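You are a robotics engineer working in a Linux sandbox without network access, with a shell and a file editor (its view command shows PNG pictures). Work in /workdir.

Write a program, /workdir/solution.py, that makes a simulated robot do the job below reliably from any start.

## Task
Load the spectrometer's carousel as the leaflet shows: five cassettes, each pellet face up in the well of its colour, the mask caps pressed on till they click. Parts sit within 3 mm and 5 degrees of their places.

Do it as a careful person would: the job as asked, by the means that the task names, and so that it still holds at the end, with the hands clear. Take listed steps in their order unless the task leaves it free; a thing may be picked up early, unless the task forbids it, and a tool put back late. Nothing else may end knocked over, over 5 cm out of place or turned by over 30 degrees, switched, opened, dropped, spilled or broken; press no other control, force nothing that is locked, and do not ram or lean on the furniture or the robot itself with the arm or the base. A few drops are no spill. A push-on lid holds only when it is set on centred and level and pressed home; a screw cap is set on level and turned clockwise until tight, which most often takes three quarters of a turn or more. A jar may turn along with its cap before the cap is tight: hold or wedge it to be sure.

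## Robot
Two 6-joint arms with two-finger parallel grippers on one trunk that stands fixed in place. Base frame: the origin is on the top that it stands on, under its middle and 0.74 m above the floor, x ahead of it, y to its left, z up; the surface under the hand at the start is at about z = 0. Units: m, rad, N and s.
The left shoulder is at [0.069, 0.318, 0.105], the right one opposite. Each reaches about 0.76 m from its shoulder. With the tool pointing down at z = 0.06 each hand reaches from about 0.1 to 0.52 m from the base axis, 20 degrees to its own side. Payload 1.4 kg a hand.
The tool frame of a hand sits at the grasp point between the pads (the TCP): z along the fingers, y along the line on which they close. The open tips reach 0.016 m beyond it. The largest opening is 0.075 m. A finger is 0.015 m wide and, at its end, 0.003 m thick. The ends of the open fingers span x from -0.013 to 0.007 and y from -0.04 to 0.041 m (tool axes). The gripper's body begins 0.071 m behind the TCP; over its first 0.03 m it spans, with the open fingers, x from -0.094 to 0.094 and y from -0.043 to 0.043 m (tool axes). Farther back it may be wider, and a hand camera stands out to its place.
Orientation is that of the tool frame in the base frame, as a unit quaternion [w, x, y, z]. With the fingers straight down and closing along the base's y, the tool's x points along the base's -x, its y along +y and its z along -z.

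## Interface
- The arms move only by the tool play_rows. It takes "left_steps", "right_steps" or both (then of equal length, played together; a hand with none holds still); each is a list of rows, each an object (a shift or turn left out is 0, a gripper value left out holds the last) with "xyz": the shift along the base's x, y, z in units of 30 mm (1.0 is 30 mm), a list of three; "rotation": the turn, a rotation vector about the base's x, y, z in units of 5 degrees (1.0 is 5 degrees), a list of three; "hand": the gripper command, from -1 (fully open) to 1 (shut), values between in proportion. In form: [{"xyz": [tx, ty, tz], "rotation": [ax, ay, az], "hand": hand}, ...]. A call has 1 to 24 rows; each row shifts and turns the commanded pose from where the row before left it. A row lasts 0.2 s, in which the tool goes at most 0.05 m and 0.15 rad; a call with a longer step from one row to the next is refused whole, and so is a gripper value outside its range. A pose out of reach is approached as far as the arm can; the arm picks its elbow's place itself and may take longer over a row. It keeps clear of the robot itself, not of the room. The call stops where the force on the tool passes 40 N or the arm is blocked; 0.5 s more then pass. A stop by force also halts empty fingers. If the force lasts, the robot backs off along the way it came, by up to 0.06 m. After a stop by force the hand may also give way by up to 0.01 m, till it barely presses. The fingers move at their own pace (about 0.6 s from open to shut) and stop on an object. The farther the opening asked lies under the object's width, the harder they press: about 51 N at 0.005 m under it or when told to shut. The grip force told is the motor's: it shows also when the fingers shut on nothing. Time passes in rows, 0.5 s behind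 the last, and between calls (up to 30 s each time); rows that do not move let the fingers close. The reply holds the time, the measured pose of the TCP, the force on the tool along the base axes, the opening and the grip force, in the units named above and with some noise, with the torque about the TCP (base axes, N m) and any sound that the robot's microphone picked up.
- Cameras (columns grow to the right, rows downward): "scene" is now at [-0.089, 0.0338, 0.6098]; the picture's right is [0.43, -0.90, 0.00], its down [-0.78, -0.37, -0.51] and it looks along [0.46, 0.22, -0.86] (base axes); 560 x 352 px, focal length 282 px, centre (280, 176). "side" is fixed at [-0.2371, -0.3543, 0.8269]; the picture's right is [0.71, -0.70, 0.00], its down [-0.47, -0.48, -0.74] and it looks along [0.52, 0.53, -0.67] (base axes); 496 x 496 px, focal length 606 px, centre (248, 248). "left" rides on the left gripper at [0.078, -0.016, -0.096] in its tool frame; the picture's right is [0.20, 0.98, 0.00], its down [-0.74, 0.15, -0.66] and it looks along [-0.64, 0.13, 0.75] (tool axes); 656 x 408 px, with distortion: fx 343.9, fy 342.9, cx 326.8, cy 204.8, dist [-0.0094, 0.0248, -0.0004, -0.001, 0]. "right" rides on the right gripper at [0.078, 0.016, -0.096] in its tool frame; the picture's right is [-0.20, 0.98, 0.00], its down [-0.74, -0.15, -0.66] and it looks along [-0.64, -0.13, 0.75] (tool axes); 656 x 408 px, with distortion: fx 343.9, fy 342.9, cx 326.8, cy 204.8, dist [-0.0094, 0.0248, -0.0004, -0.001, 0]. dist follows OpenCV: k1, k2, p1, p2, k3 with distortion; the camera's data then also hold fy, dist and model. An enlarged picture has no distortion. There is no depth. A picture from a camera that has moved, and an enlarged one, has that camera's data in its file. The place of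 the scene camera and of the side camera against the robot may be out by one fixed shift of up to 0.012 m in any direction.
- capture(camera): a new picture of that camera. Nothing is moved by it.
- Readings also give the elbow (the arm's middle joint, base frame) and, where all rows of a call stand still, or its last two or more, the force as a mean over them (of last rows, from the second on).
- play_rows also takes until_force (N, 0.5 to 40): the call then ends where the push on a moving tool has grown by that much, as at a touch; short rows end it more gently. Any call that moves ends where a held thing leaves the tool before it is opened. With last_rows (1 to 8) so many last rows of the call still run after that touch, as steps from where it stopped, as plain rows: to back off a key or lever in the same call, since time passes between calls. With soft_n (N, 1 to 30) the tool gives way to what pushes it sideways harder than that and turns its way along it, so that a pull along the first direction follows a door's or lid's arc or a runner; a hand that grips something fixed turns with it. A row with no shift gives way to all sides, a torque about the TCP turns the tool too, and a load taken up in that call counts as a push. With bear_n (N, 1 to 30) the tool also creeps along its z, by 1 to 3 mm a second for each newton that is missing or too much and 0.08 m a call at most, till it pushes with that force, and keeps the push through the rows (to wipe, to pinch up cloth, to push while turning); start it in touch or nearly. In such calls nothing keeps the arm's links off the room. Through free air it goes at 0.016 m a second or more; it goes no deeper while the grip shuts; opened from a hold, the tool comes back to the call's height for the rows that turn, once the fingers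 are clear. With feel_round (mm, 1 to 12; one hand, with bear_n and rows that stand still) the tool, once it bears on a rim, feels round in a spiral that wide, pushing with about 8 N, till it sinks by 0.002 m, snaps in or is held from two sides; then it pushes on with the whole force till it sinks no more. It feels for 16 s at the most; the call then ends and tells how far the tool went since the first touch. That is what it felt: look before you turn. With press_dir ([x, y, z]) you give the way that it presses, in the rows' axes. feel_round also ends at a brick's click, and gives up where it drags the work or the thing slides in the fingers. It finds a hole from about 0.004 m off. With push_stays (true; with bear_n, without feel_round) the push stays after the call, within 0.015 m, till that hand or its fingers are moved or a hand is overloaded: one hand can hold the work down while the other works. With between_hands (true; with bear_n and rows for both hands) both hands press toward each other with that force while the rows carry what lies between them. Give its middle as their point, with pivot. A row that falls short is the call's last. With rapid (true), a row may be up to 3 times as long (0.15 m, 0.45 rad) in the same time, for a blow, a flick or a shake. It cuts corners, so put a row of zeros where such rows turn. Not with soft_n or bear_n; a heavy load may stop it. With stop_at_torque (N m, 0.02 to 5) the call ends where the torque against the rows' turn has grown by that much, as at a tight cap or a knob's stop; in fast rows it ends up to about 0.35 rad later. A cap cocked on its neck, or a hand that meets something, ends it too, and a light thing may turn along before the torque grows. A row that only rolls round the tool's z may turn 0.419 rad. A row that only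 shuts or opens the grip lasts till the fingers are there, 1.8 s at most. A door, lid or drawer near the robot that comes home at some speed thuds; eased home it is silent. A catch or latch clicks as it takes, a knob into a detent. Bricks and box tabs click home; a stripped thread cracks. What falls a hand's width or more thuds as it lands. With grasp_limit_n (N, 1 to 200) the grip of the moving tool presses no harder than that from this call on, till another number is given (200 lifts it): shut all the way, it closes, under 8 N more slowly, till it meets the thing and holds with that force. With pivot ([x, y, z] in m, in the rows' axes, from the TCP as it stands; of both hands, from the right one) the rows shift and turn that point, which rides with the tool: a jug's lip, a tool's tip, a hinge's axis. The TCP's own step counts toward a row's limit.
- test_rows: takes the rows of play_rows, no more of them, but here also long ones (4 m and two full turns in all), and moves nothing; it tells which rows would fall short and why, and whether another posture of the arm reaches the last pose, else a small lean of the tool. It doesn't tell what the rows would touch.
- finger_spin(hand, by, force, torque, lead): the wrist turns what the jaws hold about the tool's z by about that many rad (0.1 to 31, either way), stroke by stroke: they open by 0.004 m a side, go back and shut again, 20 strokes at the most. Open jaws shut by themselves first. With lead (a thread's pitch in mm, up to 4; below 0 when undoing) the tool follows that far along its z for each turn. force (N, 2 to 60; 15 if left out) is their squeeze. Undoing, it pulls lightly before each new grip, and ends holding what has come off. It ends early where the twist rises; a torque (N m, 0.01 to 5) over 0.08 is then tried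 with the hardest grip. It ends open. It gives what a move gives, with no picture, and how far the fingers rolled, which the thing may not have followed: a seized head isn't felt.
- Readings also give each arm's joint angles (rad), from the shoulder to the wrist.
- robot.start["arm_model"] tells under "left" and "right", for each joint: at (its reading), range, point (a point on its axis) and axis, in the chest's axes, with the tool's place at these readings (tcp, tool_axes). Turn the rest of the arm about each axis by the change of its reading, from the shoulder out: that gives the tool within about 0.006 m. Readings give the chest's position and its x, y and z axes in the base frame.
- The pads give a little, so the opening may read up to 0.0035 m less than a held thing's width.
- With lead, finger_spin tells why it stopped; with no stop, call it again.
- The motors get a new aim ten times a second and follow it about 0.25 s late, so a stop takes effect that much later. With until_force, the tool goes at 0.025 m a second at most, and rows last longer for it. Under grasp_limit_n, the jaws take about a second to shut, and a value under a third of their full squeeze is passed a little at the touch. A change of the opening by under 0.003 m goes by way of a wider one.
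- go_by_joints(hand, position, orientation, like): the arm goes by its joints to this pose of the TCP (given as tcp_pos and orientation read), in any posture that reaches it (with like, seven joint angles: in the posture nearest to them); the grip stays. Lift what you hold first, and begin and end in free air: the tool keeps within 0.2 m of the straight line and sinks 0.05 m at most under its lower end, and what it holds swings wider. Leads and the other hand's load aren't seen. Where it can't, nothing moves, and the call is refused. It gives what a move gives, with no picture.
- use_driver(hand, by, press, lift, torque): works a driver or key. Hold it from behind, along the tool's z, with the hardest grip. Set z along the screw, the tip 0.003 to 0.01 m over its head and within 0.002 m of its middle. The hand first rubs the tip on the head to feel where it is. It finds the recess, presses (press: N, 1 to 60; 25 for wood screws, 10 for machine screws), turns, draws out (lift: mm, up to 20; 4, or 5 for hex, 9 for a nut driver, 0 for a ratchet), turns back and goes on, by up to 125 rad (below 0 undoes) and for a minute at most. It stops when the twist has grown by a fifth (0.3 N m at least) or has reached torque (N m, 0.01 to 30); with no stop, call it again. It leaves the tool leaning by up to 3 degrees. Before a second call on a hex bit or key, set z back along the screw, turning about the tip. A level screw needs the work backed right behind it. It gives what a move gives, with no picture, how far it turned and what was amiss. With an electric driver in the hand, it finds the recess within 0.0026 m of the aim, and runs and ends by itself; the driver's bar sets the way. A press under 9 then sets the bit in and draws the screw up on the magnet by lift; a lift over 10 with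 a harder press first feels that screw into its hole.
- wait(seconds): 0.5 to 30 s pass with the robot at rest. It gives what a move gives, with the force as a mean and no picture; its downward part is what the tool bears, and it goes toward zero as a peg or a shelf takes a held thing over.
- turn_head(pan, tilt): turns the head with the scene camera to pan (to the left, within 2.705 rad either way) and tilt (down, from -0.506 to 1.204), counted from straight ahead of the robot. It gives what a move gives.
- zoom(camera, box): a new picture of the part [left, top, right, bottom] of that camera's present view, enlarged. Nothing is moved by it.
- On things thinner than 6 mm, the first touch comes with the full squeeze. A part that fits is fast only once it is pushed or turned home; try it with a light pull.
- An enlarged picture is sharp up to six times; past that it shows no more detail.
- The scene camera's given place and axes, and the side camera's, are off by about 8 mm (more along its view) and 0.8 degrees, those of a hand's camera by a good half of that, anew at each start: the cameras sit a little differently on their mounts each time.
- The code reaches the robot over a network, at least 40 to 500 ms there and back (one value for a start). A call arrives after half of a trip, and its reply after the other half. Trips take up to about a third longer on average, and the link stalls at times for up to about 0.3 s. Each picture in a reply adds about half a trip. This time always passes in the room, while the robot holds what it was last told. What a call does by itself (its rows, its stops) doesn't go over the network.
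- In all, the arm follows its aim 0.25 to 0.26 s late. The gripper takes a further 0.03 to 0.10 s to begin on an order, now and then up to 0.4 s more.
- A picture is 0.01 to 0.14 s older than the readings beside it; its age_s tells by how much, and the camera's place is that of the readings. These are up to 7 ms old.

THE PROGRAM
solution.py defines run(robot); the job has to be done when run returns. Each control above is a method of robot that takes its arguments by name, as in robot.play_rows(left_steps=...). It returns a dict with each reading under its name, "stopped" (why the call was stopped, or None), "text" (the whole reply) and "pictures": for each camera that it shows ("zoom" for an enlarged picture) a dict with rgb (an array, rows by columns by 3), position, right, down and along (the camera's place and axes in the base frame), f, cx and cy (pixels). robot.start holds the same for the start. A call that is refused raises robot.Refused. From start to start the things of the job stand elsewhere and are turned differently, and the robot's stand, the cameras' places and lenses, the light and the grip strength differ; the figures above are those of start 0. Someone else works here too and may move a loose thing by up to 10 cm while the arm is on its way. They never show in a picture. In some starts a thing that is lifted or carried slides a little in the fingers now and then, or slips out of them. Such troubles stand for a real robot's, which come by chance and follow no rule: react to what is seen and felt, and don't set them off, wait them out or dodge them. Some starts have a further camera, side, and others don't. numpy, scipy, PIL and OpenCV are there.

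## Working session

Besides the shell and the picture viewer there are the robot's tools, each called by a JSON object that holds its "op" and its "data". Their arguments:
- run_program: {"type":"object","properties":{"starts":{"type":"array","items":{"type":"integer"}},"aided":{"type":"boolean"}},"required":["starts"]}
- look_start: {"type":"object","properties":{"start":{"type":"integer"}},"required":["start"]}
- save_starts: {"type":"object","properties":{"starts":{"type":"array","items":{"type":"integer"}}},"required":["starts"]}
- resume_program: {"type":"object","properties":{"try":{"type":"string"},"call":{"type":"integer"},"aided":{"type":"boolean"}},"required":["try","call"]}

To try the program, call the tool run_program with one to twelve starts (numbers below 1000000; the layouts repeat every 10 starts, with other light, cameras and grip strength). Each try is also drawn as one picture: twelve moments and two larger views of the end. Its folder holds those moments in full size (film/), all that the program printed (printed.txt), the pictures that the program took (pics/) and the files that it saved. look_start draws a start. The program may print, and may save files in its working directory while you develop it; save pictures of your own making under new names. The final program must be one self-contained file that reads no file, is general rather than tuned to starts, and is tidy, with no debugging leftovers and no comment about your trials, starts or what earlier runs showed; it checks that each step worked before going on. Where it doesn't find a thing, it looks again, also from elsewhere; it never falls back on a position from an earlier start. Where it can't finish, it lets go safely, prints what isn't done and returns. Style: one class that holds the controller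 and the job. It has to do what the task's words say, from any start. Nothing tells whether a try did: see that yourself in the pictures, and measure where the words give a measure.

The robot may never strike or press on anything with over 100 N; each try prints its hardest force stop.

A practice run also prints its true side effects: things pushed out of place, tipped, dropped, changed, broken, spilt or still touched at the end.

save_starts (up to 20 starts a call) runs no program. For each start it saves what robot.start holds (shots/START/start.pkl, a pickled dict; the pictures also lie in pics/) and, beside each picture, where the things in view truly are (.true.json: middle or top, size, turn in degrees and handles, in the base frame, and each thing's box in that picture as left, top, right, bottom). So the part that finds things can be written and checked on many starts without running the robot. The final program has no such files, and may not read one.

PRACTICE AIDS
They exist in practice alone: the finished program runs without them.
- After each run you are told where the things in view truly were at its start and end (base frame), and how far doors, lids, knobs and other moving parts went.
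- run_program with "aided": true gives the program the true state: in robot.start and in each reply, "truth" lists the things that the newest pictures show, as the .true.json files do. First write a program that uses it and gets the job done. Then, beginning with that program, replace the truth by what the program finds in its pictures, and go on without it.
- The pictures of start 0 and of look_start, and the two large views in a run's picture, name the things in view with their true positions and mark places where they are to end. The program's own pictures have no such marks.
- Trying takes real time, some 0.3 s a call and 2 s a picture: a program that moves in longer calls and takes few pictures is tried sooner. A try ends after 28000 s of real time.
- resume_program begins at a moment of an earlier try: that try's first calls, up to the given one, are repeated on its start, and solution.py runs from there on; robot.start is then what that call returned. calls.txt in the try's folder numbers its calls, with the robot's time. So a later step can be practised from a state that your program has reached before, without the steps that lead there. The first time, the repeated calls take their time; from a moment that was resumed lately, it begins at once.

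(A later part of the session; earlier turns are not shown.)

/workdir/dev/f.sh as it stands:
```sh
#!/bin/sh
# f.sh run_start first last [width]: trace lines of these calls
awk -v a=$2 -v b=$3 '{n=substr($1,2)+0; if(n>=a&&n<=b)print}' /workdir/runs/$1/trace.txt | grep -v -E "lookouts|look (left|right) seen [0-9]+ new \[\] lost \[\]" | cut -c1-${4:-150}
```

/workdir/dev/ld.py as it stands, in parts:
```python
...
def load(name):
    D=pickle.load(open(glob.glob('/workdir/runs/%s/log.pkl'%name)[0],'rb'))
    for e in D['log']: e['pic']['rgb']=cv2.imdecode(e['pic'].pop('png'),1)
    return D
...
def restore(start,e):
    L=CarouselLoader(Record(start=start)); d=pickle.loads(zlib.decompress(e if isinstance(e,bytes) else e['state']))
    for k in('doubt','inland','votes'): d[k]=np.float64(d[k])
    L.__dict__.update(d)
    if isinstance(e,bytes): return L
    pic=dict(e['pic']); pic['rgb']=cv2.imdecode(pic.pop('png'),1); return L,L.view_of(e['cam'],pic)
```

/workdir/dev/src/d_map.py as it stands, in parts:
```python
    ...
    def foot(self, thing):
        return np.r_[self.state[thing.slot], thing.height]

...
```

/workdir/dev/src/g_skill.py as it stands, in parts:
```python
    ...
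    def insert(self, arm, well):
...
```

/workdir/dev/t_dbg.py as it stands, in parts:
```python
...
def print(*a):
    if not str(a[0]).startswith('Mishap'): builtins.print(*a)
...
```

```bash
cd /workdir/dev; export OMP_NUM_THREADS=1 OPENBLAS_NUM_THREADS=1; ./f.sh 014_start15 138 233 200 | grep -v -E "settle|entered|seated|check off|hold df|held w"| awk '!s[$0]++' | tail -n +1 | cut -c1-200 | head -42; cat > /tmp/g.py <<'E'
import sys; sys.path.insert(0,'/workdir/dev')
from ld import *
run='014_start15'
start=pickle.load(open('/workdir/runs/%s/log.pkl'%run,'rb')); L=restore(start,pickle.load(open('/workdir/runs/%s/end.pkl'%run,'rb')))
print([(t.kind[0],L.foot(t)*1e3,t.score) for t in L.things if not t.well and t.kind in('body','support')])
E
python3 /tmp/g.py
```

```text
[139 v31] PICK right body[-32.8 204.6] cost 1.8 lean 0.50 open 66 q [ 96.  41.  70.  48. -22. -42.]
[145 v31] RECOVER RuntimeError: the right arm stopped: it fell short
[145 v31] PICK right body[-32.8 204.6] cost 2.9 lean 0.60 open 66 q [ 96.  35.  83.  33. -21. -31.]
[150 v31] RECOVER RuntimeError: right hand would fall short: row 6 (row 6: the arm would meet the robot's body; short by 0.004 m and 0.017 rad; no clear posture reaches the last pose from here; it doe
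[150 v31] PICK right body[-32.8 204.6] cost 3.4 lean 0.60 open 66 q [ 93.  46.  63.  57. -34. -65.]
[153 v32]   sight [-0.6  0.3  0. ] q 0.91 truth[-42. 202.  16.] tilt 0
[157 v32] RECOVER RuntimeError: the right arm stopped: it fell short
[158 v32] PICK right body[-33.4 204.9] cost 4.8 lean 0.60 open 66 q [ 93.  52.  52.  69. -36. -77.]
[161 v32] RECOVER RuntimeError: right hand would fall short: row 6, 7 (row 6: the arm would meet the other arm; short by 0.01 m and 0.017 rad; no clear posture reaches the last pose from here; it does
[161 v32] PICK right body[-33.4 204.9] cost 5.5 lean 0.80 open 66 q [ 94.  29.  98.  13. -28. -29.] ASIDE
[164 v32] RECOVER RuntimeError: right hand would fall short: row 10 (row 10: the arm would meet the robot's body; short by 0.01 m and 0.017 rad; no clear posture reaches the last pose from here; it do
[164 v32] PICK right body[-33.4 204.9] cost 5.6 lean 0.50 open 66 q [ 96.  41.  70.  48. -22. -43.]
[167 v33]   sight [-0.3  0.1  0. ] q 0.80 truth[-42. 202.  16.] tilt 0
[175 v33] RECOVER RuntimeError: the right arm stopped: it fell short
[176 v33] PICK right body[-33.8 205. ] cost 6.0 lean 0.80 open 66 q [ 91.  37.  84.  32. -41. -52.] ASIDE
[179 v33] RECOVER RuntimeError: right hand would fall short: row 8 (row 8: the arm would meet the robot's body; short by 0.007 m and 0.017 rad; no clear posture reaches the last pose from here; it doe
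[179 v33] PICK right body[-33.8 205. ] cost 6.4 lean 0.50 open 66 q [ 98.  38.  77.  39. -13. -22.]
[182 v34]   sight [-0.   0.1  0. ] q 0.89 truth[-42. 202.  16.] tilt 0
[187 v34] RECOVER RuntimeError: the right arm stopped: it fell short
[188 v34] PICK left body[-33.8 205.1] cost 6.8 lean 0.10 open 66 q [-134.  -23.  144.   53.   -4.  -28.] ASIDE
[193 v35]   sight [0.1 0.1 0. ] q 0.91 truth[-42. 202.  16.] tilt 0
[198 v35] ASIDE
[207 v37] PICK right body[111.1 100.7] cost 0.4 lean 0.40 open 66 q [ 82.  18. 106.  34.  -3.  -2.]
[212 v38]   sight [-0.1  0.1  0. ] q 0.74 truth[103.  98.  16.] tilt 0
[217 v38] INSERT body green well[310.7 -96.2]
[232 v40] RECOVER RuntimeError: no hand can get at a body
[233 v40] RECOVER RuntimeError: no hand can get at a body
[('s', array([109.5, -65. ,   0. ]), 4), ('s', array([164.8,  27.2,   0. ]), 4), ('s', array([198.3,  98.6,   0. ]), 4), ('s', array([285.8, 196.6,   0. ]), 4), ('s', array([269.6,  79.9,   0. ]), 4), ('b', array([ 885.2, -394.7,    0. ]), 1)]
```

```bash
cd /workdir/dev; wc -l src/*.py; cat src/a_head.py src/b_model.py
```

```text
  160 src/a_head.py
   90 src/b_model.py
  276 src/c_vision.py
  264 src/d_map.py
  126 src/e_motion.py
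  189 src/f_plan.py
  202 src/g_skill.py
  185 src/h_job.py
    4 src/z_run.py
 1496 total
"""Loads the spectrometer's carousel in the leaflet's order: bodies, supports, pellets, mask caps.

Every thing is found by fitting its outline to the edges in a picture. One Kalman filter holds the
places of the things together with the errors of the arms and cameras, so each picture also
calibrates the robot. Lengths are in metres, angles in radians; the table top is z = 0.
"""
from types import SimpleNamespace as Record

import cv2
import numpy as np
from scipy.optimize import linear_sum_assignment
from scipy.spatial.transform import Rotation

UP = np.array([0.0, 0.0, 1.0])

# The arms. Joints: swing, shoulder, elbow, wrist pitch, wrist yaw, roll.
SIDE = {"left": 1, "right": -1}
FOOT = {arm: np.array([0.06, 0.3 * side, 0.0]) for arm, side in SIDE.items()}
LINKS = ((2, (0.02, 0, 0.105)), (1, (0, 0, 0.264)), (1, (-0.06, 0, 0.245)),
         (1, (0, 0, 0.074)), (0, (0, 0, 0)), (2, (0.044, 0, 0.1663)))
LINK_RADII = np.array([40, 40, 40, 40, 40, 40, 40, 40, 50, 62, 62, 52, 40, 40, 40]) / 1000
LOWER = np.array([-2.53, -1.49, 0.24, -1.49, -1.49, -2.01])
UPPER = np.array([2.53, 2.01, 3.0, 1.49, 1.49, 2.01])
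STIFFNESS = np.array([80.0, 80.0, 80.0, 10.0, 10.0, 10.0])
LAG = np.array([0.007, 0.005, 0.006, 0.018, 0.016, 0.011])
LAG_PER_LOAD = np.array([0.0, 0.0027, 0.0024, 0.0, 0.0, 0.0])
SWING, SHOULDER = np.eye(6)[:2]
FOLDED = np.array([0.0, -0.62, 2.08, 1.42, 0.0, 0.0])
WIDEST = 0.075
PAD = np.array([-0.003, 0.0, 0.016])
FINGERTIP = np.array([0.005, 0.039, 0.016])
LEANS = np.arange(-0.6, 1.05, 0.1)
HEADINGS = np.radians(np.arange(-120, 121, 10))
CRUISE = 0.058

# What the filter holds for each camera, with the spread expected before any picture.
SHIFT, TILT, MOUNT_SHIFT, MOUNT_TURN = slice(0, 3), slice(3, 6), slice(6, 9), slice(9, 12)
OFFSET, FLEX, DRIFT = slice(12, 18), slice(18, 24), slice(24, 30)
ARM_SPREAD = np.r_[0.015, 0.015, 0.006, 0.012, 0.012, 0.0, 0.004, 0.004, 0.006, [0.01] * 3,
                   0.02, 0.012, 0.012, 0.05, 0.05, 0.05, 0.0, 0.001, 0.001, 0.015, 0.015, 0.0,
                   0.002, 0.001, 0.001, 0.002, 0.002, 0.002]
SCENE_SPREAD = np.r_[0.002, 0.002, 0.008, 0.002, 0.002, 0.002, 0.006, 0.006, 0.01, [0.012] * 3]
GATE = 4.5
BLOCK = {"left": slice(0, 30), "right": slice(30, 60), "scene": slice(60, 72)}

# The map of bare table.
CELL = 0.01
GROUND = np.dstack(np.meshgrid(np.arange(-0.75, 1.05, CELL), np.arange(-1.25, 1.25, CELL), [0.0],
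                               indexing="ij"))


def shape(radius, height, circles, wall=(), **more):
    """A round thing. Circles are (radius, height, side): 0 on top, 1 outside, -1 inside."""
    spans = {0: np.arange(0, 360, 10), 1: np.arange(-80, 81, 10), -1: np.arange(120, 241, 10)}
    rows = [(r, z, np.radians(angle), side, 0) for r, z, side in circles for angle in spans[side]]
    rows += [(radius, z, 0, 0, hand) for z in (np.linspace(*wall) if wall else ()) for hand in (-1, 1)]
    r, z, angle, side, flank = np.array(rows).T
    return Record(radius=radius, height=height, r=r, z=z, angle=angle, side=side, flank=flank, **more)


# face: radius at which the colour shows; hold: height of the fingertips on the part; drag: the push
# (N) under which it slides without tipping; entries and seat: heights of its foot in the carousel
# where it meets a guide and where it rests.
KINDS = {
    "well": shape(0.033, 0.008, [(0.033, 0.008, 0), (0.0285, 0.008, 0), (0.0265, 0.006, -1),
                                 (0.033, 0.0, 1)], face=0.031, seat=0.022),
    "body": shape(0.026, 0.032, [(0.02255, 0.032, 0), (0.02085, 0.032, 0), (0.026, 0.0241, 1),
                                 (0.026, 0.002, 1)], (0.004, 0.022, 5),
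                  face=0.0217, hold=0.011, drag=0.4, entries=[0.030], seat=0.022),
    "support": shape(0.01945, 0.039, [(0.01945, 0.039, 0), (0.01745, 0.039, 0), (0.01945, 0.0025, 1)],
                     (0.005, 0.036, 9), face=0.008, hold=0.0295, drag=1.0, entries=[0.054], seat=0.026),
    "pellet": shape(0.0157, 0.0107, [(0.0157, 0.0107, 0), (0.0158, 0.0054, 1)], (0.006, 0.01, 2),
                    face=0.008, hold=0.0035, drag=2.5, entries=[0.065], seat=0.062),
    "cap": shape(0.0273, 0.0306, [(0.0273, 0.0306, 0), (0.0146, 0.0306, 0), (0.0273, 0.0008, 1)],
                 (0.003, 0.028, 7), face=0.021, hold=0.012, drag=2.0, entries=[0.067, 0.054], seat=0.046),
}
ORDER = ("body", "support", "pellet", "cap")
PITCH_RADIUS, DISC_RADIUS = 0.07, 0.108
PATIENCE = 24

# Redness, yellowness and brightness against the table's.
TONES = {"green": (-0.72, 0.16, -0.17), "black": (-0.03, -0.16, -1.15), "orange": (0.45, 0.56, -0.22),
         "white": (-0.06, -0.13, 0.33), "red": (0.74, -0.03, -0.9)}


def norm(vectors):
    return np.linalg.norm(vectors, axis=-1)


def unit(vectors):
    return vectors / (norm(vectors)[..., None] + 1e-12)


def spin(vector):
    return Rotation.from_rotvec(vector).as_matrix()


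def turn(axis, angle):
    """Rotation matrices about the x, y or z axis (0, 1, 2)."""
    matrix = np.zeros(np.shape(angle) + (3, 3))
    i, j = (axis + 1) % 3, (axis + 2) % 3
    matrix[..., axis, axis] = 1
    matrix[..., i, i] = matrix[..., j, j] = np.cos(angle)
    matrix[..., j, i], matrix[..., i, j] = np.sin(angle), -np.sin(angle)
    return matrix


def attitude(heading, lean, roll=0.0):
    """Tool axes with the fingers leaning from straight down toward a heading."""
    return turn(2, heading) @ turn(1, np.pi - lean) @ turn(2, roll)


def forward(joints):
    """The ends of the links, the TCP last, and the tool's axes, seen from the arm's foot."""
    axes, place, places = np.eye(3), np.zeros(3), []
    for j, (axis, link) in enumerate(LINKS):
        axes = axes @ turn(axis, joints[..., j])
        place = place + axes @ link
        places.append(place)
    return np.stack(places, -2), axes


def inverse(place, axes):
    """The elbow-up joints for a tool pose seen from the arm's foot; NaN where there are none."""
    wrist = place - axes @ LINKS[5][1]
    swing = np.arctan2(wrist[..., 1], wrist[..., 0])
    local = turn(2, -swing) @ axes
    pitch = (np.arctan2(local[..., 0, 2], local[..., 2, 2]) + 1) % (2 * np.pi) - 1
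    out = norm(wrist[..., :2]) - 0.02 - 0.074 * np.sin(pitch)
    high = wrist[..., 2] - 0.105 - 0.074 * np.cos(pitch)
    upper, fore = 0.264, np.hypot(0.06, 0.245)
    cosine = (out ** 2 + high ** 2 - upper ** 2 - fore ** 2) / (2 * upper * fore)
    bend = np.arccos(np.where(abs(cosine) <= 1, cosine, np.nan))
    shoulder = np.arctan2(out, high) - np.arctan2(fore * np.sin(bend), upper + fore * cosine)
    elbow = bend + np.arctan2(0.06, 0.245)
    return np.stack([swing, shoulder, elbow, pitch - shoulder - elbow,
                     -np.arcsin(np.clip(local[..., 1, 2], -1, 1)),
                     np.arctan2(local[..., 1, 0], local[..., 1, 1])], -1)


def weight(joints):
    """Roughly the torque of the arm's own weight on each joint (N m)."""
    pitch, yaw = joints[..., 1:4].sum(-1), joints[..., 4]
    wrist = np.sin(pitch) * (0.4 + 0.65 * np.cos(yaw))
    elbow = wrist + 4.0 * np.sin(joints[..., 1] + joints[..., 2] - 0.24)
    shoulder = elbow + 7.5 * np.sin(joints[..., 1])
    return np.stack([0 * yaw, shoulder, elbow, wrist, 0.65 * np.cos(pitch) * np.sin(yaw), 0 * yaw], -1)


def finger_points(opening):
    """Points on the inner and outer faces of both fingers, in the tool's frame."""
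    points = []
    for back in (0.0, 0.008, 0.018, 0.03, 0.044, 0.06, 0.076):
        width = 0.015 + 0.95 * back + 0.6 * max(0.0, back - 0.044)
        for x in np.linspace(0.005, 0.005 - width, 2 + int(width / 0.02)):
            points += [(x, opening / 2 + y, 0.016 - back) for y in (0.0, 0.003 + 0.33 * back)]
    return np.array(points), np.array(points) * (1, -1, 1)


class CarouselLoader:
    """The controller and the job."""

    def __init__(self, robot):
        self.robot, self.reading = robot, robot.start
        self.state = np.zeros(72)
        self.spread = np.diag(np.r_[ARM_SPREAD, ARM_SPREAD, SCENE_SPREAD] ** 2)
        self.things, self.shunned, self.calibrated, self.snapped = [], [], [], False
        self.surveys = self.searches = 0
        self.mount, self.command, self.table_tone = {}, {}, {}
        self.bare = (abs(GROUND[..., :2] - (0.18, 0)) < (0.1, 0.17)).all(-1)
        self.votes, self.inland = np.zeros((2,) + self.bare.shape)
        self.doubt = np.ones(self.bare.shape)
        self.held, self.last_view = dict.fromkeys(SIDE), dict.fromkeys(SIDE)
        self.extra_lag = {arm: np.zeros((3, 6)) for arm in SIDE}
        for arm in SIDE:
            places, axes = forward(self.joints(arm))
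            picture = robot.start["pictures"][arm]
            self.mount[arm] = (axes.T @ (picture["position"] - FOOT[arm] - places[-1]), axes.T @ self.axes_of(picture))

    # ---------------------------------------------------------------- the robot's true pose

    def joints(self, arm):
        read, sign = self.reading[arm + "_joint angles"], -SIDE[arm]
        return np.array([sign * read[0], read[1], read[3], read[4], sign * (read[5] - np.pi / 2), sign * read[6]])

    def chain(self, arm, joints, errors=None):
        """Where the ends of the links and the tool's axes truly are at these readings."""
        errors = self.state[BLOCK[arm]] if errors is None else errors
        places, axes = forward(joints + errors[OFFSET] + errors[DRIFT] + errors[FLEX] * weight(joints))
        tilt = spin(errors[TILT])
        return FOOT[arm] + errors[SHIFT] + places @ tilt.T, tilt @ axes

    def base(self, arm):
        return FOOT[arm] + self.state[BLOCK[arm]][SHIFT]

    def polar(self, arm, points):
        """The bearing and the distance of points from an arm's base."""
        away = points - self.base(arm)
        return np.arctan2(away[..., 1], away[..., 0]), norm(away[..., :2])

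    def pose(self, arm, joints=None, errors=None):
        places, axes = self.chain(arm, self.joints(arm) if joints is None else joints, errors)
        return places[..., -1, :], axes

    def solve(self, arm, place, axes):
        """The readings at which the tool truly has this pose; NaN where it is out of reach."""
        errors = self.state[BLOCK[arm]]
        tilt = spin(errors[TILT])
        unloaded = inverse((place - FOOT[arm] - errors[SHIFT]) @ tilt, tilt.T @ axes) - errors[OFFSET] - errors[DRIFT]
        joints = unloaded - errors[FLEX] * weight(unloaded - errors[FLEX] * weight(unloaded))
        return np.where(((joints >= LOWER) & (joints <= UPPER)).all(-1, keepdims=True), joints, np.nan)

    def jacobian(self, arm, joints, point):
        """How a point that rides with the tool moves with each joint."""
        places, axes = self.pose(arm, joints + 1e-5 * np.eye(7, 6))
        points = places + axes @ point
        return (points[:6] - points[6]).T / 1e-5

    @staticmethod
    def hand_points(opening):
        """Balls (x, y, z, radius) that fill the hand, in the tool's frame."""
        fingers = np.pad(np.vstack(finger_points(opening)), ((0, 0), (0, 1)))
        palm = [(x, y, -0.073, 0.018) for x in (-0.085, -0.044, -0.003) for y in (-0.028, 0, 0.028)]
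        motor = [(-0.044, 0, z, 0.034) for z in (-0.11, -0.14, -0.17)]
        stalk = [(x, 0, -0.12, 0.014) for x in (0.0, 0.03, 0.06)]
        return np.vstack([fingers, palm, motor, stalk])

    def body(self, arm, joints, opening=WIDEST, laden=True):
        """Balls that fill the hand, what it holds and, last, the links: their centres and radii."""
        places, axes = self.chain(arm, joints)
        balls = np.vstack([self.hand_points(opening), (0.091, -0.019 * SIDE[arm], -0.111, 0.019)])
        if self.held[arm] and laden:
            hold = self.held[arm]
            rim = self.circle(hold.foot, KINDS[hold.part.kind].radius, hold.axis)[::3]
            balls = np.vstack([balls, np.pad(rim, ((0, 0), (0, 1)))])
        centres = places[..., -1:, :] + balls[:, :3] @ np.swapaxes(axes, -1, -2)
        shares = np.linspace(1, 0.2, 5)[:, None]
        links = [places[..., j:j + 1, :] * (1 - shares) + places[..., j + 1:j + 2, :] * shares for j in (2, 1, 0)]
        return np.concatenate([centres, *links], -2), np.r_[balls[:, 3], LINK_RADII]

    def camera_pose(self, view, errors):
        if view.camera in SIDE:
            place, axes = self.pose(view.camera, view.joints, errors)
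            eye, axes = place + axes @ self.mount[view.camera][0], axes @ self.mount[view.camera][1]
        else:
            eye, axes = view.given[0] + errors[SHIFT], spin(errors[TILT]) @ view.given[1]
        return eye + axes @ errors[MOUNT_SHIFT], axes @ spin(errors[MOUNT_TURN])

    def place_view(self, view):
        view.eye, view.axes = self.camera_pose(view, self.state[BLOCK[view.camera]])
```

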